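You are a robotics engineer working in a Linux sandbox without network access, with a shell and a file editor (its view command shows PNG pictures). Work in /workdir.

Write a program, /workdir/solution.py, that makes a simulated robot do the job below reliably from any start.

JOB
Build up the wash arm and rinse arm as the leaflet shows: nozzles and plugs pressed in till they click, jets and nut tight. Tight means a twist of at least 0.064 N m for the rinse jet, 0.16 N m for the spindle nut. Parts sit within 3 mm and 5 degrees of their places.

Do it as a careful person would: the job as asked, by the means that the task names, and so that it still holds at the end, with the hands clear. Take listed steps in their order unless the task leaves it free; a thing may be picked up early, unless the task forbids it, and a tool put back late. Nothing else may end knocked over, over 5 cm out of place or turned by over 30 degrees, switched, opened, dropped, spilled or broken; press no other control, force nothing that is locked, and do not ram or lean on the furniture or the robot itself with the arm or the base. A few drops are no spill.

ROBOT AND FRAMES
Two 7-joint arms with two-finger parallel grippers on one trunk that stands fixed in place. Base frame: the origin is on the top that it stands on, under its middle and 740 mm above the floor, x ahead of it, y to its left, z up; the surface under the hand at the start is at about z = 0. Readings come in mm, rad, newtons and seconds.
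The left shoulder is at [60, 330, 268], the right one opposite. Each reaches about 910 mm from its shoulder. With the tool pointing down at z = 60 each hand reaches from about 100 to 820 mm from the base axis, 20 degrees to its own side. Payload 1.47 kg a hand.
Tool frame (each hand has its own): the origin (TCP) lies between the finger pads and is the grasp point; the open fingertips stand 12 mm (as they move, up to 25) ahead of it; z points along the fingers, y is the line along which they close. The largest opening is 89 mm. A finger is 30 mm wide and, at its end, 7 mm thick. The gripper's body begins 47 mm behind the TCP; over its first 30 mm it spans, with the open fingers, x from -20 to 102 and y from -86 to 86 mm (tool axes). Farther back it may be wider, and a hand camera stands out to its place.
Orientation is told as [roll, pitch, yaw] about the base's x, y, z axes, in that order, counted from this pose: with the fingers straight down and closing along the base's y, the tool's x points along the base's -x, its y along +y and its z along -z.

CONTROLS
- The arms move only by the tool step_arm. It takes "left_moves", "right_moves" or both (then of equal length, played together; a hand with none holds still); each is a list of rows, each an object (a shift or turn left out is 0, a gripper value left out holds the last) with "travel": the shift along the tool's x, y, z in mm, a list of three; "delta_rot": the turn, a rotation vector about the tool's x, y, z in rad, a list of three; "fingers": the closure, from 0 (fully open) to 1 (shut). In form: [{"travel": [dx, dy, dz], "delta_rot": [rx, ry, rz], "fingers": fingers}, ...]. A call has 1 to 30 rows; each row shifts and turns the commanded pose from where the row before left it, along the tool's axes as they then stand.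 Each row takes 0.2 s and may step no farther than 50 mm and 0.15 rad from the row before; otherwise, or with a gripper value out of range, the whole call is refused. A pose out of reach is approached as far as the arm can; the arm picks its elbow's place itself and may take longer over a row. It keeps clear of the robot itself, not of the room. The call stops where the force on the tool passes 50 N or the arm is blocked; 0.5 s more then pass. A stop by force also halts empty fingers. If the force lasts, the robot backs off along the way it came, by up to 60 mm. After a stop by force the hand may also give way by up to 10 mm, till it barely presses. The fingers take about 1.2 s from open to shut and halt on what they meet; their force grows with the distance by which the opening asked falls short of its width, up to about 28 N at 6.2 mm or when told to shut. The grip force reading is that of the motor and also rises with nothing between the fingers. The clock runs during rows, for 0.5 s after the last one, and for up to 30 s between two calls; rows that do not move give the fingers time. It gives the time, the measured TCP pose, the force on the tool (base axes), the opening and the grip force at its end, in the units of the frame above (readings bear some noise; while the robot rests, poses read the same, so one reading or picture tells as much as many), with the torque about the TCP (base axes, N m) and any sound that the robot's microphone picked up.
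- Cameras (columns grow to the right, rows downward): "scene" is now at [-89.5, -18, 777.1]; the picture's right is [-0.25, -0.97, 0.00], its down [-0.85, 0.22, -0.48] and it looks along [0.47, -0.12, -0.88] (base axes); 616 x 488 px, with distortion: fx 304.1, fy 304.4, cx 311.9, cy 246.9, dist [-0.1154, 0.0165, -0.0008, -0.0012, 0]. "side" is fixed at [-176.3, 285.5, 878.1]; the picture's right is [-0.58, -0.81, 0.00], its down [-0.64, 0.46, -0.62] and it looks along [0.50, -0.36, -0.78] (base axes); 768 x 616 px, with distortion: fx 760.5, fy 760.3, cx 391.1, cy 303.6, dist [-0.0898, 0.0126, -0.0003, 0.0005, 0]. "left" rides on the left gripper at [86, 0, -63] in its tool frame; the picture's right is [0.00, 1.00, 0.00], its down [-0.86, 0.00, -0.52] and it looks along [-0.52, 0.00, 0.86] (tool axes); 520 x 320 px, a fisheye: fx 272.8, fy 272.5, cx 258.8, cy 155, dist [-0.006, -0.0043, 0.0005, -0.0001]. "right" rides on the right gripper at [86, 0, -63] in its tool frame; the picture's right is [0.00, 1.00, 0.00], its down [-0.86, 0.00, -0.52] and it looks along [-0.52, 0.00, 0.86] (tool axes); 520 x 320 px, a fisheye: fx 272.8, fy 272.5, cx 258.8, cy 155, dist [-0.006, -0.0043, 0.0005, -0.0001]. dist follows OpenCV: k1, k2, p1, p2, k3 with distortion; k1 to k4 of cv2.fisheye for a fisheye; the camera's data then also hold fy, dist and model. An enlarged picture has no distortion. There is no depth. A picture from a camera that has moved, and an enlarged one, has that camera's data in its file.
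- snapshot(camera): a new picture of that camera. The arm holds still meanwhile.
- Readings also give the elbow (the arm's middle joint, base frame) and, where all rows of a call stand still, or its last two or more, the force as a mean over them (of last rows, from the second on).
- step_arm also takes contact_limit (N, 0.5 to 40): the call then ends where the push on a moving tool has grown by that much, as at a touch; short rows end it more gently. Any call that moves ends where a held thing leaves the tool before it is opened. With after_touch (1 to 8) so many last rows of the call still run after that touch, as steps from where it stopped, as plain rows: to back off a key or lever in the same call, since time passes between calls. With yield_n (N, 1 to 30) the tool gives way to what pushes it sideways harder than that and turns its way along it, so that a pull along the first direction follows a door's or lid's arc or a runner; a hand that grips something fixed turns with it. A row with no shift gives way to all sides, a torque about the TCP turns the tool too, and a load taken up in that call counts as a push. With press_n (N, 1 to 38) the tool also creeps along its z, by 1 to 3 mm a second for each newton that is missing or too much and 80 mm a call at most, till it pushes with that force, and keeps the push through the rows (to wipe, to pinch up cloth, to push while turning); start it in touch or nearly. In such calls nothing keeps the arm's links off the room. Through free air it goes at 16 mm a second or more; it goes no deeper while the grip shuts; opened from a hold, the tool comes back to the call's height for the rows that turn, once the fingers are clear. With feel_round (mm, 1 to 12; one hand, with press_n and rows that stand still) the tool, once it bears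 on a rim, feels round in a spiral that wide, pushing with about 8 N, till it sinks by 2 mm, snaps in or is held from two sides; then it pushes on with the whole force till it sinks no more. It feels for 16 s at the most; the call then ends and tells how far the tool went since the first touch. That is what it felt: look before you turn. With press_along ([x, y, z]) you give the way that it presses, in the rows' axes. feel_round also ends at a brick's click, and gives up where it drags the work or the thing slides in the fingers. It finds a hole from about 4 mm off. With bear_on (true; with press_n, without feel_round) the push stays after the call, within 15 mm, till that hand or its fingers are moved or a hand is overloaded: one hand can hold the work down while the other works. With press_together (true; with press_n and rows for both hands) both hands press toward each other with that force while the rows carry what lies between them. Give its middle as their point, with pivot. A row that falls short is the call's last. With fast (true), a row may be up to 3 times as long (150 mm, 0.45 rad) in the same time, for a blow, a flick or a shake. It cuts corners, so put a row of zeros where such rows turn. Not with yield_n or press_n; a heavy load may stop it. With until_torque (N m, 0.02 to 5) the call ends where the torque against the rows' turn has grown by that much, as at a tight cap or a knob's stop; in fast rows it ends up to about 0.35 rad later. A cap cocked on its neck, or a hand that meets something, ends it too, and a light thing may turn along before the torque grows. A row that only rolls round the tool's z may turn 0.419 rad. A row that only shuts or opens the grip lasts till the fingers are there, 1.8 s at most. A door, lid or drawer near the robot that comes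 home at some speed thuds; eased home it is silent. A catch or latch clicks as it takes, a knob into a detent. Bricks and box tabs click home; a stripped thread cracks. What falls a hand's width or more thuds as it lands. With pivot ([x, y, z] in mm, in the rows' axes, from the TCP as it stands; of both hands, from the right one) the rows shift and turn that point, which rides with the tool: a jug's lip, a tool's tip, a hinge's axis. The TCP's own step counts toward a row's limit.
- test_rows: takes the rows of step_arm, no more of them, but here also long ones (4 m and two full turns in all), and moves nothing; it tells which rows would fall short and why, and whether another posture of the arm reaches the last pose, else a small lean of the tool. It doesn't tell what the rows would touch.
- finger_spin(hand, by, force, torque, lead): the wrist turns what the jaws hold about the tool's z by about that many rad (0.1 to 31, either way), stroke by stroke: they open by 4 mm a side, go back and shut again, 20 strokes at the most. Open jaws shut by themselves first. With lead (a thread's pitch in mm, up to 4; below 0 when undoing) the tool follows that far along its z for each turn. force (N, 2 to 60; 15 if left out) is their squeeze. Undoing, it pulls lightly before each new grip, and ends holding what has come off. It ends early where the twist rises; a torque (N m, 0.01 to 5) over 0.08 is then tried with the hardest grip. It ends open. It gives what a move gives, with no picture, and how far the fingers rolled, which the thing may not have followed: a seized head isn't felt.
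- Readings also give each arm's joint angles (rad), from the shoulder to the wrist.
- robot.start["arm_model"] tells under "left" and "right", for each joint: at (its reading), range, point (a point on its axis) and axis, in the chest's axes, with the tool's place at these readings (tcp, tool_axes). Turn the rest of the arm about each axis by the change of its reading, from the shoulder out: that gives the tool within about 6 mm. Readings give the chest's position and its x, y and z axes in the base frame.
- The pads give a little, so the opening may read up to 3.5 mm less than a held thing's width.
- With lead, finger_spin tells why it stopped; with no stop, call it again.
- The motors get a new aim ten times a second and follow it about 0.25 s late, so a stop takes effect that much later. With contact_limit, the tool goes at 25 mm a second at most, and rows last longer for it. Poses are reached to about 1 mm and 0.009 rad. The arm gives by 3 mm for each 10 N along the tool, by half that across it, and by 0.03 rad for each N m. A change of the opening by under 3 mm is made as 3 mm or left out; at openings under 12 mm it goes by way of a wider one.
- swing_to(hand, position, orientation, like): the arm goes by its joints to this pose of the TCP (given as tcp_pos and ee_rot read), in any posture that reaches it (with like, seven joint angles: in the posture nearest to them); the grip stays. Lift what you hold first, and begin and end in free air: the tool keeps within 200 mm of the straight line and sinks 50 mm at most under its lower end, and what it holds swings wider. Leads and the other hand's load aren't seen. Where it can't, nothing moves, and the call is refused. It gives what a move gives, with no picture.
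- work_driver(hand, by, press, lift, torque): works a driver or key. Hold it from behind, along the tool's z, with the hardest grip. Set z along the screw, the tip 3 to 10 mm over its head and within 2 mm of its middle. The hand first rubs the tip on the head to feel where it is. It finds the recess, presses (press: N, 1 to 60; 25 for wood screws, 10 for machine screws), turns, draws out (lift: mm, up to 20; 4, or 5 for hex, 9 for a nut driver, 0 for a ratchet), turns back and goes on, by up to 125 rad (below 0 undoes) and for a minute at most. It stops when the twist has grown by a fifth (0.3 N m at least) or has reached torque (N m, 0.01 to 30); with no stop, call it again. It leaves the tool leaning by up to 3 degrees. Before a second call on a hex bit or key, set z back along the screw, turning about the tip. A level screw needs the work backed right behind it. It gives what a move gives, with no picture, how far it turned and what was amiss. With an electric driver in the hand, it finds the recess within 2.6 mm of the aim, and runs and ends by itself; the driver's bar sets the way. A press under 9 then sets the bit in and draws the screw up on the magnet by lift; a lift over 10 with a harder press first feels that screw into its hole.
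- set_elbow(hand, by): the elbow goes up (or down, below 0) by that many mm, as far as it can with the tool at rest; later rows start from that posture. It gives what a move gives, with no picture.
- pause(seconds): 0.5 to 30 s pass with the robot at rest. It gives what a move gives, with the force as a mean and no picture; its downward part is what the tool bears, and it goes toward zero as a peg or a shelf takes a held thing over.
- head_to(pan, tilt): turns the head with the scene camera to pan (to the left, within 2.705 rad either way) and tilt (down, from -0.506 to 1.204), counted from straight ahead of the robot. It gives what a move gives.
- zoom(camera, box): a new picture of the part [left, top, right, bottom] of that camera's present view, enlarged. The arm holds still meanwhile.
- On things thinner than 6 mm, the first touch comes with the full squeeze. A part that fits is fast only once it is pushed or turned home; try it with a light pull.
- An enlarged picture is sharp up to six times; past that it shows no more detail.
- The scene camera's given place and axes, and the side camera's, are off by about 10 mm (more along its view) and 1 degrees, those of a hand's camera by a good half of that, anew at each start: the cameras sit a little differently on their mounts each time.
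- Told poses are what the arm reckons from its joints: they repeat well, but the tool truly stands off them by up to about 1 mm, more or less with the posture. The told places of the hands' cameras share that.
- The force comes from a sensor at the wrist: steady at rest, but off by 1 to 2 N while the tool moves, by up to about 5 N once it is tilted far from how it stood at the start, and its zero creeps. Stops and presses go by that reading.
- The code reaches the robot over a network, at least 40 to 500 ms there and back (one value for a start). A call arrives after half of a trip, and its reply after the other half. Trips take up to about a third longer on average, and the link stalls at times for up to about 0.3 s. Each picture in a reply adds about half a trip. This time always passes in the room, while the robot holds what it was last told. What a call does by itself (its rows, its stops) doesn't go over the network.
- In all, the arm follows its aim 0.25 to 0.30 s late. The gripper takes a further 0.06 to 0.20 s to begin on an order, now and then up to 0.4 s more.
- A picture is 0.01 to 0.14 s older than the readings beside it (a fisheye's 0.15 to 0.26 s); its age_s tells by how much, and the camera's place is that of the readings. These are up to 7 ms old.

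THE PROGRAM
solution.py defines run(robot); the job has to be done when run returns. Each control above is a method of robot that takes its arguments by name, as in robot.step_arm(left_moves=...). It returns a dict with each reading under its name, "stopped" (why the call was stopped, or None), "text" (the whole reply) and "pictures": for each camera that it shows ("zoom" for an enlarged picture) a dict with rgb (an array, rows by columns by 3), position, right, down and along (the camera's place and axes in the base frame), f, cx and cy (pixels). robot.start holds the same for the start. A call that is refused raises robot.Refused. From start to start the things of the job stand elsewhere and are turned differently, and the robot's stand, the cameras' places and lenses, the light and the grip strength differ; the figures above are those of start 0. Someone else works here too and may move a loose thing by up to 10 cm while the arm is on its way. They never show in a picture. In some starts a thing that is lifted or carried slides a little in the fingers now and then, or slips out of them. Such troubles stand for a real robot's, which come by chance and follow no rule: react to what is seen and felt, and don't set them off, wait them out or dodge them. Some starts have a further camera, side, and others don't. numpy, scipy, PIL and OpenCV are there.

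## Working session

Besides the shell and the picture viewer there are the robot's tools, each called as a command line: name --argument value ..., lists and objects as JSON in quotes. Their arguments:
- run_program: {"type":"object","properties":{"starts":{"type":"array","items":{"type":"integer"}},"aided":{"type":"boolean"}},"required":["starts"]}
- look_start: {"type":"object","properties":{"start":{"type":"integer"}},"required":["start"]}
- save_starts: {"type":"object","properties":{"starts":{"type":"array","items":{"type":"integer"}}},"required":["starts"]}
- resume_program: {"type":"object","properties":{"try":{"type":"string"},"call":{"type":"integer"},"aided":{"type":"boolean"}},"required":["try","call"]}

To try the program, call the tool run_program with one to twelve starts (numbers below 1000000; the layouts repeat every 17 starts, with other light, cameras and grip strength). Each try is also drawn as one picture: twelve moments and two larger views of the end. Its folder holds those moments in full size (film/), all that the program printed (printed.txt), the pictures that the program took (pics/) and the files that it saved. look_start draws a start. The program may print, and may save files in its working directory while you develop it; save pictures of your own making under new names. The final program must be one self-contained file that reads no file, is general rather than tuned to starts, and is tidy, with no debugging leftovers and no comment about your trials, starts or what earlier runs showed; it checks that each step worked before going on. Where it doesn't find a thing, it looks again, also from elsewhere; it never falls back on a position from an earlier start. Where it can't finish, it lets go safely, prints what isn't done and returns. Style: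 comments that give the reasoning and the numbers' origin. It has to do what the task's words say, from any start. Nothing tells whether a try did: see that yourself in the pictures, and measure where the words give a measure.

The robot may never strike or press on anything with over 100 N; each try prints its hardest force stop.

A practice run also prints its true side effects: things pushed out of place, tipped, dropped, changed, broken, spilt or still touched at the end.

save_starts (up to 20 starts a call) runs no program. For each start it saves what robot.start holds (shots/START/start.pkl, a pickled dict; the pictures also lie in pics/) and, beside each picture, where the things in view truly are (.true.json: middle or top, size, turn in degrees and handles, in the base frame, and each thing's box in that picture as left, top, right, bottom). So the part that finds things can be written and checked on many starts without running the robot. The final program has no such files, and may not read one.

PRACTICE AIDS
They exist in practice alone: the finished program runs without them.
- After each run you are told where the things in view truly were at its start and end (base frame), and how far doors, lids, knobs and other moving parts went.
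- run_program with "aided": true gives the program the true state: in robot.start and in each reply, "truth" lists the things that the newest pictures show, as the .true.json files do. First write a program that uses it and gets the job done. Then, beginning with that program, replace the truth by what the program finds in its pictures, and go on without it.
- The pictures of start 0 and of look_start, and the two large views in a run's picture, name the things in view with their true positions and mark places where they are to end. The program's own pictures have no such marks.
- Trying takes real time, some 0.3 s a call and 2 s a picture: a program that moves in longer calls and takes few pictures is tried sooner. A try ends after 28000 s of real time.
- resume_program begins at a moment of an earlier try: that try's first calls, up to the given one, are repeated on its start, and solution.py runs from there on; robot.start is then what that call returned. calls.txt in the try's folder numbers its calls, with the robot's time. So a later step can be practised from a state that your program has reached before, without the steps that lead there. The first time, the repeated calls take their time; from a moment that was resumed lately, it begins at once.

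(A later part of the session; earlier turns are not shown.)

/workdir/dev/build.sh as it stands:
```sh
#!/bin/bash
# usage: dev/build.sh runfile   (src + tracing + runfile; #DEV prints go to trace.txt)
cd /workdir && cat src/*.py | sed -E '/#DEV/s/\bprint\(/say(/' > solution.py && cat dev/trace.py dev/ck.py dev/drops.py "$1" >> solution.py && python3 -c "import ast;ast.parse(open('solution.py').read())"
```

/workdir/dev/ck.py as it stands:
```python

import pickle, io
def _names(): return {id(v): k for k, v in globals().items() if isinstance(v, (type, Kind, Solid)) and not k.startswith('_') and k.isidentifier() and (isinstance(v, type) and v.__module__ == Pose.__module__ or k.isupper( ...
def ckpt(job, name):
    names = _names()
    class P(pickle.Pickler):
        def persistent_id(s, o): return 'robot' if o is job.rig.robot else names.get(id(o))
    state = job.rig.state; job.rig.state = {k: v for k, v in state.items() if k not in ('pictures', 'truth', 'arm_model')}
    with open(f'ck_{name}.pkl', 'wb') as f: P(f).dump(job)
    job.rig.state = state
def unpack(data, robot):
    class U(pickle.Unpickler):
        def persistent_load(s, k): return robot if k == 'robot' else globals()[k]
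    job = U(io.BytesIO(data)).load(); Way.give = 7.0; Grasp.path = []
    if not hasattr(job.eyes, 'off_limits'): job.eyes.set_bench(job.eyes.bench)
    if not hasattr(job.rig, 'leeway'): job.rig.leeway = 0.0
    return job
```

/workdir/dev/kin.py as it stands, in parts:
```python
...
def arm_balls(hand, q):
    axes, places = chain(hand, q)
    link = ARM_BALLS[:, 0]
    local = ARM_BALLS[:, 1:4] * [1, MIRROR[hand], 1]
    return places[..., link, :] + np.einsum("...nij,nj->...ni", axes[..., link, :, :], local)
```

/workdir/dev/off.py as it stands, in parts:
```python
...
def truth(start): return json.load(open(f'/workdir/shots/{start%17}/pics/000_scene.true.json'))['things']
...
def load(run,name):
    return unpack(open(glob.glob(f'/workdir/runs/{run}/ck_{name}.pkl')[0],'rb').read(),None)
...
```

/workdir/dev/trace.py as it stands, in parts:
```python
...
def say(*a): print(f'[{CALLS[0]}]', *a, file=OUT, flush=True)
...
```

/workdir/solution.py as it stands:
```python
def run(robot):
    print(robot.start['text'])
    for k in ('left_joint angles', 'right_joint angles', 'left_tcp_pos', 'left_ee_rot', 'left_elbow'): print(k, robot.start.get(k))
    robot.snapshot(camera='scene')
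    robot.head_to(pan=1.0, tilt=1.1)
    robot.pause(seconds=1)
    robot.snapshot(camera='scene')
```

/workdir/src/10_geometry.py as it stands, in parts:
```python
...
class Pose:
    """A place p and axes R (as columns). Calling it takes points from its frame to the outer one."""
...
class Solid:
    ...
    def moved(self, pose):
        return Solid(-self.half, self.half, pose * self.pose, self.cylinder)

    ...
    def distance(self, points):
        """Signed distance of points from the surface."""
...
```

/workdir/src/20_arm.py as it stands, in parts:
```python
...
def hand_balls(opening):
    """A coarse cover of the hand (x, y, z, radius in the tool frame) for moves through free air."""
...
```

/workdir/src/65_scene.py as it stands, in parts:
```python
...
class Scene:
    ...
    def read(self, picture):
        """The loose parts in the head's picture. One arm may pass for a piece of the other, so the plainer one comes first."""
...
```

```bash
cd /workdir && cat dev/off.py dev/trace.py dev/r_full.py dev/drops.py; ls runs/031_start8; cat src/20_arm.py
```

```text
# offline helpers: exec(open('/workdir/dev/off.py').read())
import glob,pickle,sys,time,json
sys.path.insert(0,'/workdir/dev')
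from mos import mosaic
exec(''.join(open(f).read() for f in sorted(glob.glob('/workdir/src/*.py'))))
np.set_printoptions(precision=2,suppress=True,linewidth=170)
class Log:
    def __init__(s,run):
        s.dir=glob.glob(f'/workdir/runs/{run}')[0]; s.L=pickle.load(open(s.dir+'/log.pkl','rb'))
        s.files=sorted(glob.glob(s.dir+'/pics/*_zoom.png'),key=lambda f:int(f.split('/')[-1].split('_')[0]))[-len(s.L):]
        s.bench=Pose(*s.L[-1]['bench'])
    def __getitem__(s,i):
        e=s.L[i]; raw=cv2.imread(s.files[i])[...,::-1]
        p=Picture(cv2.GaussianBlur(raw.astype(np.float32),(0,0),0.9)/e['white'].astype(np.float32),Pose(*e['pose']),e['f'],e['centre'])
        p.hidden=cv2.imdecode(e['hidden'],0); p.meta=e; p.index=i; return p
    def pano(s,k=1):
        i=[j for j,e in enumerate(s.L) if e['name']=='scene'][1+6*k:7+6*k]
        return overhead([s[j] for j in i],s.bench.p+[-280,-630,0],s.bench.p+[260,620,0],1.4)
def bgr(p,gain=1.0): return (p.rgb[...,::-1]*gain).clip(0,255).astype(np.uint8).copy()
def truth(start): return json.load(open(f'/workdir/shots/{start%17}/pics/000_scene.true.json'))['things']
class Stub: pass
def draw(p,parts,gain=1.3,im=None,text=True):
    im=bgr(p,gain) if im is None else im
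    for a in parts:
        for f in getattr(a.kind,"edges",a.kind.features):
            e=unit(p.pose.p-a.pose.p)@a.pose.z
            if f.facing not in (None,np.sign(e)*(abs(e)>0.2)): continue
            X,n=outline(p,f,a.pose,3)
            for u,v in p.project(X).round().astype(int):
                if 0<=u<im.shape[1] and 0<=v<im.shape[0]: im[v,u]=(255,0,255)
        u,v=p.project(a.pose.p).astype(int)
        if text: cv2.putText(im,f'{a.kind.name.split()[-1][:3]} {a.tilt():.0f} {a.share:.2f}',(u-25,v-int(min(a.kind.radius,25)*p.scale(a.pose.p))-2),0,0.4,(0,255,255),1)
    return im
def scene_of(L):
    e=Eyes.__new__(Eyes); e.rig=Stub(); e.set_bench(L.bench); e.find_leaflet(L.pano(1)); S=Scene(None,e); S.fixtures=[x.moved(L.bench) for x in (*RACKS.values(), *RESTS, MAT, TABLE)]; return S
exec(open('/workdir/dev/ck.py').read())
def load(run,name):
    return unpack(open(glob.glob(f'/workdir/runs/{run}/ck_{name}.pkl')[0],'rb').read(),None)
def why(job,part,ways):
    P=job.planner; G=list(P.grasps(part,ways)); print('geometric',len(G),[(g.way.pitch,round(g.way.tilt),round(np.degrees(angle_between(g.tool().z,-UP)))) for g in G][:14])
    for h in HANDS:
        for g in G[:6]:
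            sp=job.rig.space(h,hand_balls(g.opening),alone=True); q=postures(h,g.tool()); n0=len(q)
            q=q[(np.abs(q[:, 0]) < 2.6) & (np.abs(q[:, 2]) < 2.4) & (q[:, 3] > 0.55)]
            c=sp.clearance(q,True) if len(q) else [-99]; hov=sp.above(g.approach())
            print(h,n0,len(q),'best clear %.0f'%np.max(c),q[np.argmax(c)] if len(q) else '', 'hover',hov.p-g.tool().p,'entry',sp.entry([hov,g.approach(),g.tool()],job.rig.joints(h))[1])


# ---- development tracing (not part of the final program)
import pickle, time, traceback
np.set_printoptions(precision=2, suppress=True, linewidth=170)
Picture.index = -1
LOG = []; MOVES = []; OUT = open('trace.txt', 'w'); CALLS = [0]; T0 = time.time()
def say(*a): print(f'[{CALLS[0]}]', *a, file=OUT, flush=True)
_call = Rig.call
def _traced(s, control, **a):
    CALLS[0] += 1; q0 = {h: s.joints(h) for h in HANDS}
    try: r = _call(s, control, **a)
    except NoWay as e: say('   REFUSED', control, str(e)[:150]); raise
    except Trouble as e:
        r = s.state; MOVES.append((CALLS[0], control, a, {k: v for k, v in r.items() if k not in ('pictures', 'text')}, r.get('text', ''))); say('   STOP!', control, str(e)[:110]); raise
    MOVES.append((CALLS[0], control, a, {k: v for k, v in r.items() if k not in ('pictures', 'text')}, r['text'] if r.get('stopped') or 'press_n' in a else ''))
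    if r.get('stopped') and 'as was asked' not in r['stopped']: say('   STOP', control, r['stopped'][:110])
    if control == 'swing_to':
        off = np.abs(s.joints(a['hand']) - a['like']).max()
        if off > 0.3 or r.get('stopped'): say('   swing off', a['hand'], q0[a['hand']], '->', np.array(a['like']), 'got', s.joints(a['hand']))
    for l in r['text'].split('\n'):
        if l.startswith('heard'): say('   >>', l)
    return r
Rig.call = _traced
_zoom = Eyes.zoom
def _zoomed(s, name, box):
    p = _zoom(s, name, box)
    LOG.append(dict(call=CALLS[0], name=name, pose=(p.pose.p, p.pose.R), f=p.f, centre=p.centre, white=s.cameras[name].white, hidden=cv2.imencode('.png', p.hidden)[1],
                    tool={h: (s.rig.pose(h).p, s.rig.pose(h).R, s.rig.opening(h)) for h in HANDS}, bench=None if s.bench is None else (s.bench.p, s.bench.R)))
    LOG[-1]['truth'] = MOVES[-1][3].get('truth')
    p.index = len(LOG) - 1
    return p
Eyes.zoom = _zoomed
def save_log(): pickle.dump(LOG, open('log.pkl', 'wb')); pickle.dump(MOVES, open('moves.pkl', 'wb'))
def run(robot):
    job = Job(robot)
    try:
        job.run()
    except Exception as e:
        say(traceback.format_exc()); print('FAIL', repr(e)); ckpt(job, 'fail')
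    say('END t', job.rig.state['time_s'], 'real', round(time.time() - T0), 'cpu', round(time.process_time()))
    save_log()
# stress harness: lets go of the seat's part at a random place on its way, N times, and lets the program recover
def truth_of(job, kind):
    d = job.rig.robot.snapshot(camera='scene'); CALLS[0] += 1
    return [(t['centre'], t['yaw'], t['tilt'], t['foot_top_z']) for t in d.get('truth', []) if t['name'] == kind.name]
def stress(job, seat, drops, seed, hads=0):
    rig, rng, left, carry, drag = job.rig, np.random.default_rng(seed), [drops], Hands.carry, Hands.slide
    def dropping(self, grasp, goal, aside=0.0):
        if left[0] and grasp.part.kind is seat.kind and norm(level(goal.p - seat.pose().p)) < 10:
            left[0] -= 1; hand = grasp.hand
            hover, now, f = rig.space(hand).above(goal * grasp.hold) + aside, rig.pose(hand), min(1, rng.uniform(0.25, 1.2))
            mid = Pose(now.p + f * (hover.p - now.p) + rng.normal(size=3) * [12, 12, 0] * (f < 1), turn(f * turn_of(hover.R @ now.R.T)) @ now.R)
            mid.p[2] = hover.p[2] + 4
            try: rig.go(hand, mid, step=25)
            except NoWay: rig.go(hand, hover, step=25)
            at = self.held(grasp).pose
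            with suppress(Trouble): rig.fingers(hand, grasp.width + 6); rig.rest(hand, 5); rig.fingers(hand, 0)
            say('DROP', round(f, 2), at.p - level(job.scene.manifold.pose.p), round(np.degrees(heading(at.x))), '->', truth_of(job, seat.kind) if seat.kind.count == 1 else '')
            raise Dropped('let go for the test')
        return carry(self, grasp, goal, aside)
    def dragging(self, grasp, poses):
        drag(self, grasp, poses); say('DRAGGED', truth_of(job, grasp.part.kind) if grasp.part.kind.count == 1 else '')
    Hands.carry, Hands.slide = dropping, dragging
    ok, fails, had = False, 0, [0]
    def mount(seat):
        try: job.mount(seat)
        except Trouble as e:
            had[0] += 'is to be had' in str(e)
            if had[0] > hads: ckpt(job, f't{CALLS[0]}'); raise KeyError('nothing to be had')
            raise
    while not ok and fails < 2:
        before = left[0]; ok = job.persist(mount, seat, attempts=3); fails = fails + 1 if left[0] == before else 0
    Hands.carry, Hands.slide = carry, drag
    say('STRESS', seat, 'ok' if ok else 'FAILED', 'drops', drops - left[0]); print('STRESS', seat, ok, drops - left[0])
    return ok
calls.txt
ck_111.pkl
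ck_151.pkl
ck_254.pkl
ck_297.pkl
ck_397.pkl
ck_474.pkl
ck_557.pkl
ck_598.pkl
ck_71.pkl
ck_744.pkl
ck_817.pkl
ck_852.pkl
ck_t491.pkl
ck_t955.pkl
film.png
log.pkl
moves.pkl
printed.txt
solution.py
trace.txt

# ---------------------------------------------------------------- the arms' build

# Offsets from joint to joint, and on to the TCP, with all joints at 0: start["arm_model"] folded back
# to that posture. The joints turn about z and y by turns; the left arm mirrors the right one.
SHOULDER = {"left": np.array([60.0, 330.0, 268.0]), "right": np.array([60.0, -330.0, 268.0])}
MIRROR = {"left": -1.0, "right": 1.0}
LINK = np.array([[0, 0, 0], [0, 0, 293], [52.5, 0, 0], [-77.5, 0, 342.5], [0, 0, 0], [-76, 0, 97], [0, 0, 149.8]])
JOINT_LOW = np.array([-3.054, -2.024, -3.054, -0.052, -3.054, -1.658, -3.054])
JOINT_HIGH = np.array([3.054, 2.059, 3.054, 3.159, 3.054, 3.106, 3.054])
JOINT_SPRINGS = np.array([2400.0, 1240, 530, 730, 430, 660, 1600])      # N m/rad, from how the joints' readings give under a push
TOOL_GIVE = np.diag([0.15, 0.15, 0.3])                                  # mm/N in the tool's axes, on top of the joints' give
HALF_TURN = np.diag([-1.0, -1.0, 1.0])

# Balls that cover the links as the head camera shows them: link, centre from that link's joint, radius.
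ARM_BALLS = np.array([
    [0, 0, 0, -240, 62], [0, 0, 0, -180, 55], [0, 0, 0, -120, 52], [0, 0, 0, -60, 52], [0, 0, -35, 0, 54],
    [0, 0, 20, 0, 52], [1, 0, 85, 0, 52], [1, 0, 95, 60, 46], [1, 0, 80, 120, 48], [1, 0, 15, 135, 50],
    [1, 0, 0, 190, 48], [2, 0, 0, -55, 48], [2, 35, 5, -15, 54], [2, 52, -30, 0, 48], [3, 0, -80, 0, 56],
    [3, -40, -82, 40, 48], [3, -75, -65, 80, 46], [3, -77, -5, 80, 48], [3, -77, 0, 135, 46], [3, -77, 0, 185, 46],
    [4, 0, -5, -115, 46], [4, 0, -55, -85, 36], [4, 0, -65, -40, 34], [4, 0, -55, 0, 42], [5, 0, 0, 0, 46],
    [5, -40, 0, 0, 46], [5, -76, 0, -20, 46], [5, -76, 0, 25, 44], [5, -76, 0, 70, 42]])

FULL_OPENING = 88.7
FINGER_HALF = 15.0      # half a finger's width
CAMERA_AT = np.array([86.0, 0.0, -63.0])


def tip_depth(opening):
    """How far the fingertips stand ahead of the TCP, measured by touching the table."""
    return float(np.interp(opening, [30, 40, 55, 70, 80, 88.7], [25.0, 24.2, 22.1, 19.0, 15.9, 12.2]))


def finger_solids(opening):
    """Pad, back plate and knuckle of each finger in the tool frame, as the other hand's camera shows them."""
    tip, y = tip_depth(opening), opening / 2
    return [Solid([-wide, side * (y + inner), tip - back], [wide, side * (y + outer), tip - front])
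            for side in (1, -1)
            for wide, inner, outer, front, back in ((FINGER_HALF, 0, 7, 0, 42), (11, 7, 12, 5, 42), (15, 0, 26, 40, 75),
                                                    (8, 26, 43, 48, 100))]


# The gripper's body, the box on its back, the camera and its bracket.
BODY_SOLIDS = [Solid([-22, -50, -80], [30, 50, -47]), Solid([-30, -50, -115], [34, 50, -80]), cylinder(44, -160, -115),
               Solid([-58, -22, -122], [-30, 22, -79]), Solid([72, -15, -100], [111, 15, -63]),
               Solid([30, -8, -128], [84, 8, -86])]


@lru_cache
def hand_skin(opening):
    """Points all over the hand. All but the fingers' ends are given 3 mm more: they are less well known,
    and swing farther when the tool leans a little."""
    fingers = finger_solids(opening)
    return np.concatenate([s.skin(4) if i % 4 < 2 else s.grown(3).skin(7) for i, s in enumerate(fingers)]
                          + [s.grown(3).skin(9) for s in BODY_SOLIDS])


def hand_balls(opening):
    """A coarse cover of the hand (x, y, z, radius in the tool frame) for moves through free air."""
    tip, y = tip_depth(opening), opening / 2
    balls = [[0, 0, -125, 48], [-42, 0, -100, 30], [92, 0, -81, 27], [55, 0, -107, 22]]
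    for side in (1, -1):
        balls += [[3, side * 20, -75, 40], [0, side * (y + 4), tip - 12, 20], [0, side * (y + 10), tip - 42, 24],
                  [0, side * (y + 26), tip - 72, 28]]
    return np.array(balls, float)


def chain(hand, q):
    """The axes of the seven links, and the places of the seven joints and the TCP, for postures q[..., 7]."""
    q = np.asarray(q, float)
    axes, places = [], [np.broadcast_to(SHOULDER[hand], q.shape[:-1] + (3,))]
    for i in range(7):
        step = about_y(q[..., i]) if i % 2 else about_z(MIRROR[hand] * q[..., i])
        axes.append(axes[-1] @ step if i else step)
        places.append(places[-1] + axes[-1] @ LINK[i])
    return np.stack(axes, -3), np.stack(places, -2)


def tool_pose(hand, q):
    axes, places = chain(hand, q)
    return Pose(places[7], axes[6] @ HALF_TURN)


def jacobian(hand, q):
    axes, places = chain(hand, q)
    a = np.stack([axes[..., i, :, 1] if i % 2 else MIRROR[hand] * axes[..., i, :, 2] for i in range(7)], -2)
    shift = np.cross(a, places[..., 7:, :] - places[..., :7, :]) / 1000
    return np.swapaxes(np.concatenate([shift, a], -1), -1, -2)


def joint_room(q):
    return np.minimum(q - JOINT_LOW, JOINT_HIGH - q).min(-1)


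def postures(hand, pose, count=120):
    """The postures that reach a tool pose. With the last joint stepped through its range the wrist's place
    is known; its distance from the shoulder gives the elbow's angle, and the other joints follow."""
    m = MIRROR[hand]
    q7 = np.linspace(JOINT_LOW[6], JOINT_HIGH[6], count)
    R6 = pose.R @ HALF_TURN @ about_z(-m * q7)
    wrist = pose.p - R6 @ (LINK[5] + LINK[6]) - SHOULDER[hand]
    upper, fore = LINK[1] + LINK[2], LINK[3]
    a, b = norm(upper), norm(fore)
    found = []
    with np.errstate(invalid="ignore", divide="ignore"):
        q4 = (np.arctan2(upper[0], upper[2]) - np.arctan2(fore[0], fore[2])
              + np.arccos((norm(wrist) ** 2 - a * a - b * b) / (2 * a * b)))
        e = about_y(-q4) @ upper + fore
        g = np.einsum("nji,nj->ni", R6, wrist)
        first = np.arcsin(-g[:, 1] / e[:, 0])
        for q5 in (first, wrap(np.pi - first)):
            q6 = wrap(np.arctan2(e[:, 0] * np.cos(q5), e[:, 2]) - np.arctan2(g[:, 0], g[:, 2]))
            R3 = R6 @ about_y(-q6) @ about_z(-q5) @ about_y(-q4)
            for s in (1, -1):
                q1 = np.arctan2(s * R3[:, 1, 2], s * R3[:, 0, 2])
                q3 = np.arctan2(s * R3[:, 2, 1], -s * R3[:, 2, 0])
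                q2 = s * np.arccos(R3[:, 2, 2].clip(-1, 1))
                found.append(np.stack([m * q1, q2, m * q3, q4, m * q5, q6, q7], 1))
        q = np.concatenate(found)
        return q[joint_room(q) > 0.12]


def follow(hand, q, goal):
    """The postures that step_arm goes through on a straight move: it takes the least joint motion.
    None where the move would run into a joint's end or out of reach."""
    start = tool_pose(hand, q)
    shift, twist = goal.p - start.p, turn_of(goal.R @ start.R.T)
    steps = 1 + int(max(norm(shift) / 15, norm(twist) / 0.06))
    path = [np.array(q, float)]
    for share in np.r_[np.arange(1, steps + 1) / steps, 1]:
        now, J = tool_pose(hand, path[-1]), jacobian(hand, path[-1])
        error = np.r_[(start.p + share * shift - now.p) / 1000, turn_of(turn(share * twist) @ start.R @ now.R.T)]
        path.append(path[-1] + J.T @ np.linalg.solve(J @ J.T + 1e-5 * np.eye(6), error))
    path = np.array(path)
    smooth = np.abs(np.diff(path, axis=0)).max() < 0.25 and norm(tool_pose(hand, path[-1]).p - goal.p) < 1
    return path if smooth and joint_room(path).min() > min(0.06, joint_room(path[0]) - 0.005) else None


def arm_balls(hand, q, tool_balls):
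    """Centres [..., n, 3] and radii [n] of the balls that cover an arm and what is fixed to its tool."""
    axes, places = chain(hand, q)
    link = ARM_BALLS[:, 0]
    arm = places[..., link, :] + (axes[..., link, :, :] @ (ARM_BALLS[:, 1:4] * [1, MIRROR[hand], 1])[..., None])[..., 0]
    tool = places[..., 7:, :] + tool_balls[:, :3] @ np.swapaxes(axes[..., 6, :, :] @ HALF_TURN, -1, -2)
    return np.concatenate([arm, tool], -2), np.r_[ARM_BALLS[:, 4], tool_balls[:, 3]]
```

```bash
cd /workdir && cat > /tmp/leaf.py <<'E'
exec(open('/workdir/dev/off.py').read())
M=pickle.load(open('runs/031_start8/moves.pkl','rb'))
L=pickle.load(open('runs/031_start8/log.pkl','rb'))
bench=Pose(*L[-1]['bench']); print(bench.p)
leaf=LEAFLET.moved(bench)
for n,c,a,r,t in M:
    if 655<=n<=670 and 'right_joint angles' in r:
        q=np.array(r['right_joint angles']); C,R=arm_balls('right',q,hand_balls(20))
        d=leaf.distance(C)-R; i=d.argmin()
        print(n,c,np.round(r['right_tcp_pos']),i,C[i],round(d[i],1),[l for l in t.splitlines() if 'leant' in l], r.get('stopped'))
print([ (t['name'],t.get('centre'),t.get('size'),t.get('yaw')) for t in truth(8) if 'leaf' in t['name']])
E
python3 /tmp/leaf.py; grep -n "leaflet" -i src/60_looking.py src/65_scene.py; diff <(grep -n "LEAFLET =" runs/031_start8/solution.py | cut -d: -f2-) <(grep -h "LEAFLET =" src/*.py)
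```

```text
[369.83  -0.3    0.  ]
655 swing_to [ 570. -108.  201.] 38 [ 587.25 -105.16  194.9 ] 51.6 [] None
656 swing_to [531. -76. 169.] 38 [546.3  -72.15 158.19] 68.8 [] None
657 swing_to [487. -97. 129.] 40 [ 529.64 -105.91  169.93] 81.2 [] None
658 swing_to [ 458. -158.  111.] 40 [ 505.45 -155.02  145.06] 89.9 [] None
659 swing_to [ 447. -229.   84.] 26 [563.39 -28.86 215.77] 56.5 [] None
660 step_arm [ 447. -229.   84.] 26 [563.45 -28.78 216.85] 56.9 [] None
662 step_arm [ 448. -226.   84.] 26 [576.41  -3.38 153.78] 14.3 [] None
663 step_arm [ 448. -226.   84.] 26 [577.48  -3.95 153.97] 13.5 [] None
664 step_arm [ 452. -225.   49.] 26 [580.72  -2.41 122.  ] -5.2 [] None
665 step_arm [ 447. -228.   47.] 26 [576.1   -5.42 119.67] -2.4 [] None
666 step_arm [ 447. -225.   48.] 26 [576.12  -2.19 118.14] -3.2 [] None
667 step_arm [ 447. -227.   48.] 26 [576.72  -4.16 117.2 ] -4.1 [] None
668 step_arm [ 449. -226.   50.] 26 [578.35  -4.23 119.74] -4.3 [] None
669 step_arm [ 449. -227.   39.] 26 [576.98  -2.97 110.1 ] -7.9 [] stopped in row 7 (right hand): the force on the tool changed by as much as was asked; the commanded pose now lies on the row's line, as far along as the tool got
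670 step_arm [ 449. -227.   39.] 26 [576.98  -2.97 110.11] -7.9 [] None
[]
src/60_looking.py:105:    def set_bench(self, bench, margin=0.0, leaflet_at=0.0):
src/60_looking.py:107:        self.off_limits = [NEXT_PLACE.moved(bench), LEAFLET.moved(bench + leaflet_at * bench.y)]
src/60_looking.py:110:    def find_leaflet(self, picture):
src/60_looking.py:111:        """Finds the white, 430 mm wide strip along the leaflet's foot."""
src/60_looking.py:115:        self.set_bench(self.bench, leaflet_at=ys[215:-214][np.convolve(light, np.ones(430), "valid").argmax()])
src/65_scene.py:52:        """The axes of a fitted part. Seen from above, the leaflet has the arms crossed and midway between the
src/65_scene.py:61:        """Hides the leaflet, whose drawings show the same parts, and the next work place."""
src/65_scene.py:142:            self.eyes.find_leaflet(picture)
0a1
> LEAFLET = Solid([0, -225, -5], [200, 225, 315], Pose([188, 0, 0], about_y(0.52)))       # its stand may be shifted along y
```

```bash
cd /workdir && cat src/60_looking.py
```

```text
# ---------------------------------------------------------------- looking

def corners(solid):
    return solid.pose(np.array(list(np.ndindex(2, 2, 2))) * 2 * solid.half - solid.half)


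def view_pose(target, axes, distance, aside=24.0):
    """The tool pose from which the hand's camera has a target at some distance, `aside` degrees off the fingers' direction."""
    sight = axes @ [-np.sin(np.radians(aside)), 0, np.cos(np.radians(aside))]
    return Pose(target - distance * sight - axes @ CAMERA_AT, axes)


VIEW_COSTS = []  #DEV
class Eyes:
    """Takes pictures, and calibrates the cameras on the bench."""

    def __init__(self, rig):
        self.rig, self.bench, self.off_limits = rig, None, []
        self.cameras = {name: Camera(name, rig.robot.start["pictures"][name]) for name in ("scene",) + HANDS}
        self.seat = {hand: rig.pose(hand).inverse() * told_pose(rig.robot.start["pictures"][hand]) for hand in HANDS}
        self.head = None

    def told(self, name):
        return self.head if name == "scene" else self.rig.pose(name) * self.seat[name]

    def zoom(self, name, box):
        camera = self.cameras[name]
        data = self.rig.call("zoom", camera=name, box=[int(v) for v in box])["pictures"]["zoom"]
        rgb = cv2.GaussianBlur(data["rgb"].astype(np.float32), (0, 0), 0.9) / camera.white.astype(np.float32)
        picture = Picture(rgb, told_pose(data) * camera.mount, data["f"], [data["cx"], data["cy"]])
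        picture.hidden = picture.cover(self.robot_bodies(name), 4)
        return picture

    def robot_bodies(self, name):
        """The robot's own parts that may come into a camera's view, each as a set of points."""
        bodies = [corners(MAST[0].grown(3))] if name == "scene" else []
        for hand in HANDS:
            solids = finger_solids(self.rig.opening(hand)) + ([] if hand == name else BODY_SOLIDS)
            bodies += [self.rig.pose(hand)(corners(solid)) for solid in solids]
            if hand != name:
                bodies += [centre + radius * BALL for centre, radius in zip(*arm_balls(hand, self.rig.joints(hand), NO_BALLS))]
        return bodies

    def shoot(self, name, target, radius):
        """An enlarged picture of what lies within `radius` of a point."""
        camera = self.cameras[name]
        seen = (self.told(name) * camera.mount).local(target)
        middle, half = camera.pixels(seen)[0], camera.matrix[0, 0] * np.arctan(radius / norm(seen))
        half = min(half, min(camera.size) / 2 - 1)
        middle = np.clip(middle, half, np.array(camera.size) - half)
        if name in HANDS:
            self.rig.rest(name, 1)      # a hand's picture is up to 0.26 s old
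        return self.zoom(name, np.r_[middle - half, middle + half])

    def view(self, hand, target, radius, distance, slant, solids, unlike=None):
        """A hand's picture of a place, from the nearest pose whose line of sight is free of the solids, slants from
        the vertical by so many degrees (from, to), and differs by 30 degrees from that of the picture `unlike`."""
        now = self.rig.pose(hand)
        poses = [view_pose(target, aim(yaw, pitch), distance, aside) for yaw in range(0, 360, 30)
                 for pitch in (0, -20, -40, -60, 15) for aside in (14, 28, 42) if slant[0] <= abs(pitch + aside) <= slant[1]]
        poses.sort(key=lambda p: norm(p.p - now.p) + 120 * norm(turn_of(now.R.T @ p.R)) + 250 * (1 + p.z[2]))
        poses += [pose + 70 * unit(pose(CAMERA_AT) - target) for pose in poses]       # farther off, if it has to be

        @lru_cache(None)
        def cost(pose):
            sight = unit(pose(CAMERA_AT) - target)
            if (unlike and angle_between(sight, unlike.pose.p - target) < np.radians(30)
                    or not apart(target + np.arange(25, distance, 6)[:, None] * sight, solids, 12)):
                return np.nan
            return self.rig.space(hand).entry([pose], self.rig.joints(hand))[1]

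        for (least, most), pose in product(((0, 3), (3, 4.5), (4.5, np.inf)), poses):       # the easy postures first
            if least < cost(pose) <= most:
                with suppress(NoWay):
                    self.rig.go(hand, pose)
                    VIEW_COSTS.append(cost(pose))  #DEV
                    return self.shoot(hand, target, radius)
        raise NoWay(f"the {hand} camera has no view of this place")

    def panorama(self):
        """The whole work place from the head, out of six enlarged pictures."""
        camera, pictures = self.cameras["scene"], []
        for x in (-135, 110):
            for y in (-410, 0, 410):
                patch = self.bench(corners(Solid([x - 135, y - 215, 0], [x + 135, y + 215, 30])))
                uv = camera.pixels((self.head * camera.mount).local(patch))
                pictures.append(self.zoom("scene", np.r_[np.maximum(uv.min(0), 0), np.minimum(uv.max(0), camera.size)]))
        return overhead(pictures, *self.bounds(), 1.4)

    def bounds(self):
        return self.bench.p + [-280, -630, 0], self.bench.p + [260, 620, 0]

    def find_bench(self):
        """Finds the blue mat; the head camera's told place is good for about 25 mm on the table."""
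        self.rig.call("head_to", pan=0.0, tilt=1.1)
        self.rig.call("pause", seconds=0.5)
        self.head = told_pose(self.rig.call("snapshot", camera="scene")["pictures"]["scene"])
        picture = self.zoom("scene", [0, 0, *self.cameras["scene"].size])
        picture.hidden[:] = 0
        mat = find_rectangle(picture, bluish, 2 * MAT.half[:2], MAT_TOP, [380, 0], 260, np.radians(np.arange(-30, 31)))
        self.set_bench(Pose(level(mat.p), mat.R), margin=25)

    def set_bench(self, bench, margin=0.0, leaflet_at=0.0):
        self.bench = bench
        self.off_limits = [NEXT_PLACE.moved(bench), LEAFLET.moved(bench + leaflet_at * bench.y)]
        self.rig.room = MAST + [solid.grown(margin) for solid in [wall.moved(bench) for wall in WALLS] + self.off_limits]

    def find_leaflet(self, picture):
        """Finds the white, 430 mm wide strip along the leaflet's foot."""
        ys = np.arange(-350, 351)
        strip = picture.sample(picture.rgb, picture.project(self.bench([[[x, y, 0] for y in ys] for x in range(212, 228)])))
        light = np.minimum(strip.min(-1).max(0), 150)
        self.set_bench(self.bench, leaflet_at=ys[215:-214][np.convolve(light, np.ones(430), "valid").argmax()])

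    def rack_edges(self, picture, side):
        rack = RACKS[side].moved(self.bench)
        found = find_rectangle(picture, not_bluish, 2 * rack.half[:2], RACK_TOP, rack.pose.p, 45, [heading(rack.pose.x)])
        start = Pose(level(found.p - self.bench.R @ RACKS[side].pose.p), self.bench.R)
        middle = Pose(RACKS[side].pose.p)
        return fit([(picture, picture.hidden)], [Feature([middle.local(corners(RACKS[side]))], not_bluish, 3)], start * middle,
                   stiffness(10, 0.03), (8, 4, 2, 1.2, 0.8))

    def calibrate_hand(self, hand):
        """The rack on the hand's side is seen with the wrist turned several ways and from two heights. Only the
        camera's true seat and the rack's true place make all these views agree."""
        camera, rack = self.cameras[hand], RACKS[hand].moved(self.bench)
        size, views = rack.half[0], []
        for yaw, pitch, distance in ((0, 0, 290), (-70, 0, 200), (-130, -10, 260), (-20, -22, 220), (60, 0, 260), (120, 0, 200)):
            try:
                self.rig.go(hand, view_pose(rack.pose.p, aim(yaw * MIRROR[hand], pitch), distance + size - 60, 28))
            except NoWay:
                continue
            picture = self.shoot(hand, rack.pose.p, size * 1.45 + (15 if views else 35))
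            seen, share, (edges,) = self.rack_edges(picture, hand)
            if share > 0.5:
                views.append((picture, edges))
                rack = Solid(-rack.half, rack.half, Pose([*seen.p[:2], rack.pose.p[2]], rack.pose.R))
        if len(views) < 3:
            raise Trouble(f"the {hand} camera doesn't find its rack")

        def placed(x):
            return Pose(rack.pose.p + [x[6], x[7], 0], about_z(x[8] / 100) @ rack.pose.R)

        def misses(x):
            change = Pose(x[:3], turn(x[3:6] / 100))
            return np.concatenate([e.weights * e.misses(p.pose * change.inverse() * p.pose.inverse() * placed(x))
                                   for p, e in views] + [0.03 * x[:6]])

        x = least_squares(misses, np.zeros(9), loss="soft_l1", f_scale=0.3).x
        x = least_squares(misses, x, loss="cauchy", f_scale=0.2).x
        camera.mount = camera.mount * Pose(x[:3], turn(x[3:6] / 100))
        camera.white = camera.white * np.median([self.white_of(p, placed(x), rack.half) for p, _ in views], 0)
        print(hand, x, np.median(np.abs(misses(x))), len(views), camera.white)  #DEV
        return placed(x).p

    @staticmethod
    def white_of(picture, pose, half):
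        """The colour of a rack's top, scaled so that it comes out as 200 in each channel."""
        points = pose(np.random.default_rng(0).uniform(-0.8, 0.8, (1, 200, 3)) * [half[0], half[1], 0] + [0, 0, half[2]])
        return np.median(picture.sample(picture.rgb, picture.project(points))[0], 0) / 200

    def calibrate(self):
        places = {hand: self.calibrate_hand(hand) for hand in HANDS}
        for hand in HANDS:
            self.rig.park(hand)
        plan = {hand: RACKS[hand].pose.p for hand in HANDS}
        axes = about_z(heading(places["left"] - places["right"]) - heading(plan["left"] - plan["right"]))
        self.set_bench(Pose(level(np.mean([places[hand] - axes @ plan[hand] for hand in HANDS], 0)), axes))
        print('bench', self.bench.p, heading(self.bench.x), norm(places["left"] - places["right"]) - norm(plan["left"] - plan["right"]))  #DEV

        camera, picture = self.cameras["scene"], self.panorama()
        features = [Feature([corners(MAT)], bluish, 8)] + [Feature([corners(rack)], not_bluish, 3) for rack in RACKS.values()]
        yaws, fits = np.radians(range(-4, 5)) + heading(axes[:, 0]), []
        for height in range(-45, 46, 15):       # the camera is most off along its view, which changes the mat's size
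            mat = find_rectangle(picture, bluish, 2 * MAT.half[:2], MAT_TOP + height, self.bench.p, 60, yaws)
            fits.append(fit([(picture, picture.hidden)], features, mat + -MAT_TOP * UP, stiffness(15, 0.03), (12, 8, 4, 2, 1.5, 1.5)))
        seen, share, _ = max(fits, key=lambda entry: entry[1])
        if share < 0.3:
            raise Trouble("the head's camera doesn't find the mat")
        camera.mount = self.head.inverse() * self.bench * seen.inverse() * self.head
        camera.white = self.white_of(picture, seen * RACKS["left"].pose, RACKS["left"].half)
        print('head', camera.mount.p, turn_of(camera.mount.R) * 100, share, camera.white)  #DEV
```

```bash
cd /workdir && cat src/65_scene.py
```

```text
# ---------------------------------------------------------------- what is where

class Scene:
    """Keeps track of the manifold, of what is built on it and of the loose parts."""

    def __init__(self, rig, eyes):
        self.rig, self.eyes = rig, eyes
        self.fixtures, self.manifold, self.built, self.loose = [], None, [], []

    def floor(self, points):
        """The height of what a part at these places would rest on."""
        return np.max([(np.abs(solid.pose.local(points)) < solid.half)[..., :2].all(-1) * solid.top() for solid in self.fixtures], 0)

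    def floors(self, point):
        """The levels that a part seen about here may rest on."""
        levels = {float(self.floor(point + 7 * toward(a))) for a in np.arange(4) * np.pi / 2}
        return sorted(levels | ({SOCKET_FLOOR} if RACK_TOP in levels else set()))

    def unrest(self, kind, pose):
        """How far an arm in some pose is sunk into the table, or floats above all that could carry it."""
        points, carriers = pose(kind.points), self.fixtures + [bar.solids()[0] for bar in self.bars()]
        return max((self.floor(points) - points[:, 2]).max() - 2, gap(pose(kind.balls[:, :3]), carriers).min() - kind.width / 2 - 5, 0)

    def standing(self):
        return ([self.manifold] if self.manifold else []) + self.built

    def bars(self):
        return [part for part in self.built if part.kind in ARMS]

    def wall_by(self, part):
        """The wall or other fixed thing that a part lies close to, if any."""
        wall = nearest(self.rig.room, part.pose.p)
        return wall if wall.distance(part.pose.p) < 45 else None

    def obstacles(self, *without, wall_gap=5.0):
        return (self.fixtures + [solid.grown(wall_gap) for solid in self.rig.room]
                + [solid for part in self.loose if part not in without for solid in part.bounds()]
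                + [solid.grown(1) for part in self.standing() if part not in without for solid in part.solids()])

    def tall(self, *without):
        """The solids that may hang over a loose part or hide it."""
        return [solid for part in self.standing() + [p for p in self.loose if p.kind in ARMS] if part not in without
                for solid in part.solids()]

    def hands_for(self, place):
        """Both hands, the nearer first."""
        return HANDS if place[1] > 0 else HANDS[::-1]

    def home(self, kind, manifold=None):
        """The axes of a fitted part. Seen from above, the leaflet has the arms crossed and midway between the
        manifold's four bolts; the wash arm is put across the bench, where each hand reaches one end."""
        yaw = heading(self.eyes.bench.x)
        return about_z(yaw + wrap(heading((manifold or self.manifold.pose).x) - yaw, np.pi / 2) + np.pi / 2 * (kind is WASH_ARM))

    def missing(self, kind):
        return kind.count - sum(part.kind is kind for part in self.loose + self.built)

    def off_limits(self, picture):
        """Hides the leaflet, whose drawings show the same parts, and the next work place."""
        picture.hidden = picture.cover([corners(solid) for solid in self.eyes.off_limits], 0)

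    def find_manifold(self, picture):
        fits = [fit([(picture, picture.hidden)], MANIFOLD.features, start, upright(8, 0.3), (6, 4, 2.5, 1.5))
                for starts in search_outline(self.unhidden(picture, []), MANIFOLD, 0, np.radians(range(0, 90, 10))) for start in starts]
        return Part(MANIFOLD, *max(fits, key=lambda entry: entry[1])[:2])

    def find_arm(self, picture, flat, kind, across=None):
        """The best fit of an arm that lies on the bench, or that has fallen `across` a fitted one."""
        fits, z, yaws = [Part(kind, None, 0.0)], 12, np.radians(range(0, 180, 2))
        if across:
            z, yaws = across.heights()[1], heading(across.pose.x) + yaws[10:-9]
        for starts in search_outline(flat, kind, z + kind.middle, yaws):
            fits.append(fit_any_way([(picture, picture.hidden)], kind, starts, self.unrest))
            if fits[-1].share > 0.8:
                break
        return max(fits, key=lambda part: part.share)

    def find_small(self, views, flat, expected=()):
        """The small parts that the views show. They are sought at the patches of colour in an overhead picture, and where expected."""
        kinds = [kind for kind in SMALL_KINDS if sum(part.kind is kind for part in self.built) < kind.count]
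        sights = [(kind, uv) for kind in kinds for uv in blobs(flat, kind)]
        for part in expected:
            uv = flat.project(part.pose.p)
            if not any(kind is part.kind and norm(uv - other) < 4 * flat.scale(part.pose.p) for kind, other in sights):
                sights.append((part.kind, uv))
        found = [recognise(views, kind, (flat, uv), self.floors(flat.hit(uv, 22))) for kind, uv in sights]
        kept = []
        for part in sorted(found, key=lambda p: -p.share):
            if (part.share > 0.5 and max(coloured(*view, part) for view in views) > 0.3
                    and all(norm(level(part.pose.p - p.pose.p)) > 0.3 * (part.kind.width + p.kind.width) for p in kept)):
                kept.append(part)
        return kept

    def unhidden(self, picture, parts):
        """Marks what some parts cover in a picture from the head, and gives a coarser copy of it."""
        picture.hidden = picture.cover([body for part in parts for body in part.bodies()], 1)
        return overhead([picture], *self.eyes.bounds(), 0.55)

    def follow_built(self, picture):
        """Sees whether the manifold has been moved, and whether the arms on it have swung round."""
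        pose, share = self.refit([picture], self.manifold, upright(2, 0.01), (4, 2.5, 1.5)) if self.manifold else (None, 0)
        if share > 0.5:
            self.manifold.blend(pose)
        else:
            found = self.find_manifold(picture)
            self.manifold = self.manifold or found
            if found.share > 0.35:
                self.manifold.move(Pose(found.pose.p, self.home(MANIFOLD, found.pose)))
                self.manifold.close = False
        for bar in self.bars()[::-1]:
            views = self.masks([picture], [other for other in self.bars() if other.pose.p[2] > bar.pose.p[2]])
            pose, share, _ = max((fit(views, bar.kind.features[:1], bar.pose.turned(about_z(a), bar.pose.p), stiffness(2, 0.04), (5, 3, 1.5))
                                  for a in np.radians(range(-90, 90, 3))), key=lambda entry: entry[1])
            swing = heading(pose.x) - heading(bar.pose.x)
            print('  swing', bar, np.degrees(wrap(swing)), share)  #DEV
            if share > 0.5 and abs(wrap(swing)) > 0.01:
                bar.move(bar.pose.turned(about_z(swing), bar.pose.p))

    def read(self, picture):
        """The loose parts in the head's picture. One arm may pass for a piece of the other, so the plainer one comes first."""
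        kinds, arms, plain = [kind for kind in ARMS if not any(bar.kind is kind for bar in self.bars())], [], copy(picture)
        while kinds:
            flat = self.unhidden(picture, self.standing() + arms)
            found = max((self.find_arm(picture, flat, kind) for kind in kinds), key=lambda part: part.share)
            if found.share < 0.8 and self.bars():
                on_top = self.find_arm(plain, self.unhidden(plain, []), found.kind, self.bars()[0])
                print('  on top?', on_top)  #DEV
                found = on_top if on_top.share > 0.8 else found
            kinds.remove(found.kind)
            arms += [found] * (found.share > 0.5)
        self.unhidden(picture, self.standing() + arms)
        return arms + self.find_small([(picture, picture.hidden)], overhead([picture], *self.eyes.bounds(), 0.7))

    def survey(self):
        """Looks the whole bench over with the head."""
        for hand in HANDS:
            self.rig.park(hand)
        picture = self.eyes.panorama()
        if not self.manifold:
            self.eyes.find_leaflet(picture)
        self.off_limits(picture)
        self.follow_built(picture)
        known, self.loose = self.loose, []
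        for part in self.read(picture):
            same = [old for old in known if old.kind is part.kind and norm(old.pose.p - part.pose.p) < (15 if part.kind in ARMS else 7)]
            self.loose.append(same[0] if same and same[0].close and part.kind not in ARMS else part)
            known = [old for old in known if old not in same]
        for old in known:       # it may only be hidden from the head, so a hand will look there
            if self.missing(old.kind) > 0:
                self.loose.append(Part(old.kind, old.pose, 0.0))
        self.update_work()
        print('survey', self.manifold, self.loose)  #DEV
        if not self.manifold.close:
            self.manifold.close = True
            with suppress(NoWay):
                pictures = self.views(self.manifold.pose.p + 25 * UP, 115, 260, self.manifold)
                pose, share = self.refit(pictures, self.manifold, upright(3, 0.03), (4, 2.5, 1.5, 1, 0.8))
                if share > 0.5:
                    self.manifold.blend(pose)
                    self.update_work()

    def search(self, kind):
        """Looks for a kind of part: with the head, then closely at the parts of the same colour, and then place by place
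        with the hands' cameras, which see behind the built arms and the mast. It pauses whenever it may have found one."""
        def look_alikes():
            for part in [part for part in self.loose if part.kind.colour is kind.colour and not part.close]:
                with suppress(NoWay):
                    self.measure(part)
                    yield True

        self.survey()
        yield True
        yield from look_alikes()
        for place in self.eyes.bench([[x, y, 15] for y in (100, -100, 300, -300, 500, -500) for x in (100, -70, -240)]
                                     + [[290, y, 15] for y in (330, -330, 500, -500)]):
            with suppress(NoWay):
                pictures = self.views(place, 140, 270, count=1)
                found = ([self.find_arm(pictures[0], overhead(pictures, place - 160, place + 160, 0.55), kind)] if kind in ARMS
                         else self.read_close(pictures, place, 120))
                found = [part for part in found if part.share > 0.5 and all(norm(level(part.pose.p - p.pose.p)) > 14 for p in self.loose)]
                print('sweep', place, found)  #DEV
                self.loose += found
                if any(part.kind.colour is kind.colour for part in found):
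                    yield True
                    yield from look_alikes()

    def update_work(self):
        self.rig.work = [solid for part in self.standing() for solid in part.solids()]

    def masks(self, pictures, parts, above=-np.inf):
        """Pairs each picture with the mask of some parts; of their bodies, only those that reach above a level count."""
        bodies = [body for part in parts for body in part.bodies() if body[:, 2].max() > above]
        return [(picture, picture.cover(bodies, 3)) for picture in pictures]

    def views(self, target, radius, distance, subject=None, count=2):
        """A steep and a slanting picture of a place, by the nearer hand that has a view of it."""
        solids = self.tall(*[subject, *subject.carried] if subject else []) if count > 1 else []
        for hand in self.hands_for(target):
            self.rig.park(OTHER[hand])
            self.rig.fingers(hand, max(self.rig.opening(hand), 40))
            try:
                pictures = []
                for slant in ((0, 28), (36, 48))[:count]:
                    pictures.append(self.eyes.view(hand, target, radius, distance, slant, solids, *pictures))
                return pictures
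            except NoWay:
                continue
        raise NoWay("neither hand has a view of this place")

    def read_close(self, pictures, place, radius):
        """The small parts round a place in a hand's pictures."""
        large = self.standing() + [part for part in self.loose if part.kind in ARMS]
        for picture in pictures:
            self.off_limits(picture)
        views = self.masks(pictures, large)
        flat = overhead(pictures[:1], place - radius - 25, place + radius + 25, 1.0)
        flat.hidden = flat.cover([body for part in large for body in part.bodies()], 0)
        expected = [part for part in self.loose if part.kind in SMALL_KINDS and norm(level(part.pose.p - place)) < radius - 5]
        found = [part for part in self.find_small(views, flat, expected) if norm(level(part.pose.p - place)) < radius]
        for i, part in enumerate(found):
            others = [other for other in found if other is not part]
            if any(norm(other.pose.p - part.pose.p) < other.kind.radius + part.kind.radius + 12 for other in others):
                sight = flat, flat.project(part.pose.p)
                found[i] = recognise(self.masks(pictures, large + others), part.kind, sight, self.floors(part.pose.p))
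        return found

    def inspect(self, place):
        """Measures the small parts round a place with a hand's camera, and forgets those that aren't there."""
        found = self.read_close(self.views(place, 55, 185), place, 45)
        self.loose = found + [part for part in self.loose if part.kind in ARMS or (
            norm(level(part.pose.p - place)) > 20 and all(norm(level(part.pose.p - new.pose.p)) > 14 for new in found))]
        print('inspect', place, found)  #DEV

    def refit(self, pictures, part, firmness, reaches=(3, 2, 1.2, 0.8), held=()):
        """The pose of a known part in new pictures, and the share of its outline that they show there."""
        in_socket = part in self.loose and part.heights()[0] < self.floor(part.pose.p) - 5
        others = [other for other in self.loose + (self.built if part in self.built else self.standing()) if other is not part]
        pose, share = fit_widely(self.masks(pictures, others + list(held), part.pose.p[2] + 1), part.features(), part.pose,
                                 firmness, reaches, RACK_TOP if in_socket else -np.inf)
        print('  refit', part, 'by', pose.p - part.pose.p, np.degrees(turn_of(pose.R @ part.pose.R.T)), round(share, 2), 'pic', pictures[0].index)  #DEV
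        return pose, share

    def measure(self, part):
        """Measures a loose part with a hand's camera, and forgets it if it isn't there."""
        if part.kind in SMALL_KINDS:
            return self.inspect(part.pose.p)
        pictures = self.views(part.pose.p, 115, 260, part)
        self.loose.remove(part)
        found = self.read_arm(pictures, part)
        print('measured', part, '->', found, 'roll', np.degrees(found.roll()).round(), 'pic', pictures[0].index)  #DEV
        self.loose += [found] * (found.share > 0.7)     # in two close pictures, even stray edges score up to 0.66

    def read_arm(self, pictures, seen):
        """A loose arm in a hand's pictures. The head, which has seen it, can't well tell how far off it is."""
        views, sight = self.masks(pictures, self.loose + self.standing(), seen.pose.p[2] + 1), unit(self.eyes.head.p - seen.pose.p)
        part = fit_any_way(views, seen.kind, [seen.pose + d * sight for d in range(-30, 31, 10)], self.unrest)
        part.pose, part.close = fit(views, part.features(), part.pose, stiffness(4, 0.04), (2.5, 1.5, 1, 0.8))[0], True
        lean = wrap(part.roll(), np.pi / 2)
        if abs(lean) * part.kind.half_widths[0, 1] < 6:     # so little is hard to tell, and the pads right it as they shut
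            part.pose = part.pose * Pose([0, 0, 0], turn([-lean, 0, 0]))
        return part
```

```bash
cd /workdir && python3 - <<'E'
s=open('dev/trace.py').read()
s=s.replace("        if l.startswith('heard'): say('   >>', l)","        if l.startswith('heard'): say('   >>', l)\n        if 'leant' in l: say('   LEANT', l[:200]); print('LEANT', CALLS[0], l[:200])")
open('dev/trace.py','w').write(s)
E
dev/build.sh dev/r_full.py && tail -30 solution.py | head -5 && python3 -c "
import importlib.util,os
os.chdir('/tmp')
sp=importlib.util.spec_from_file_location('s','/workdir/solution.py'); m=importlib.util.module_from_spec(sp); sp.loader.exec_module(m); print(m.run)"; cp -r src /tmp/src_052; df -h /workdir | tail -1
```

```text
            try: rig.go(hand, mid, step=25)
            except NoWay: rig.go(hand, hover, step=25)
            at = self.held(grasp).pose
            with suppress(Trouble): rig.fingers(hand, grasp.width + 6); rig.rest(hand, 5); rig.fingers(hand, 0)
            say('DROP', round(f, 2), at.p - level(job.scene.manifold.pose.p), round(np.degrees(heading(at.x))), '->', truth_of(job, seat.kind) if seat.kind.count == 1 else '')
<function run at 0x7f4ef4747420>
/dev/vda        252G  2.1G   80G   3% /
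```

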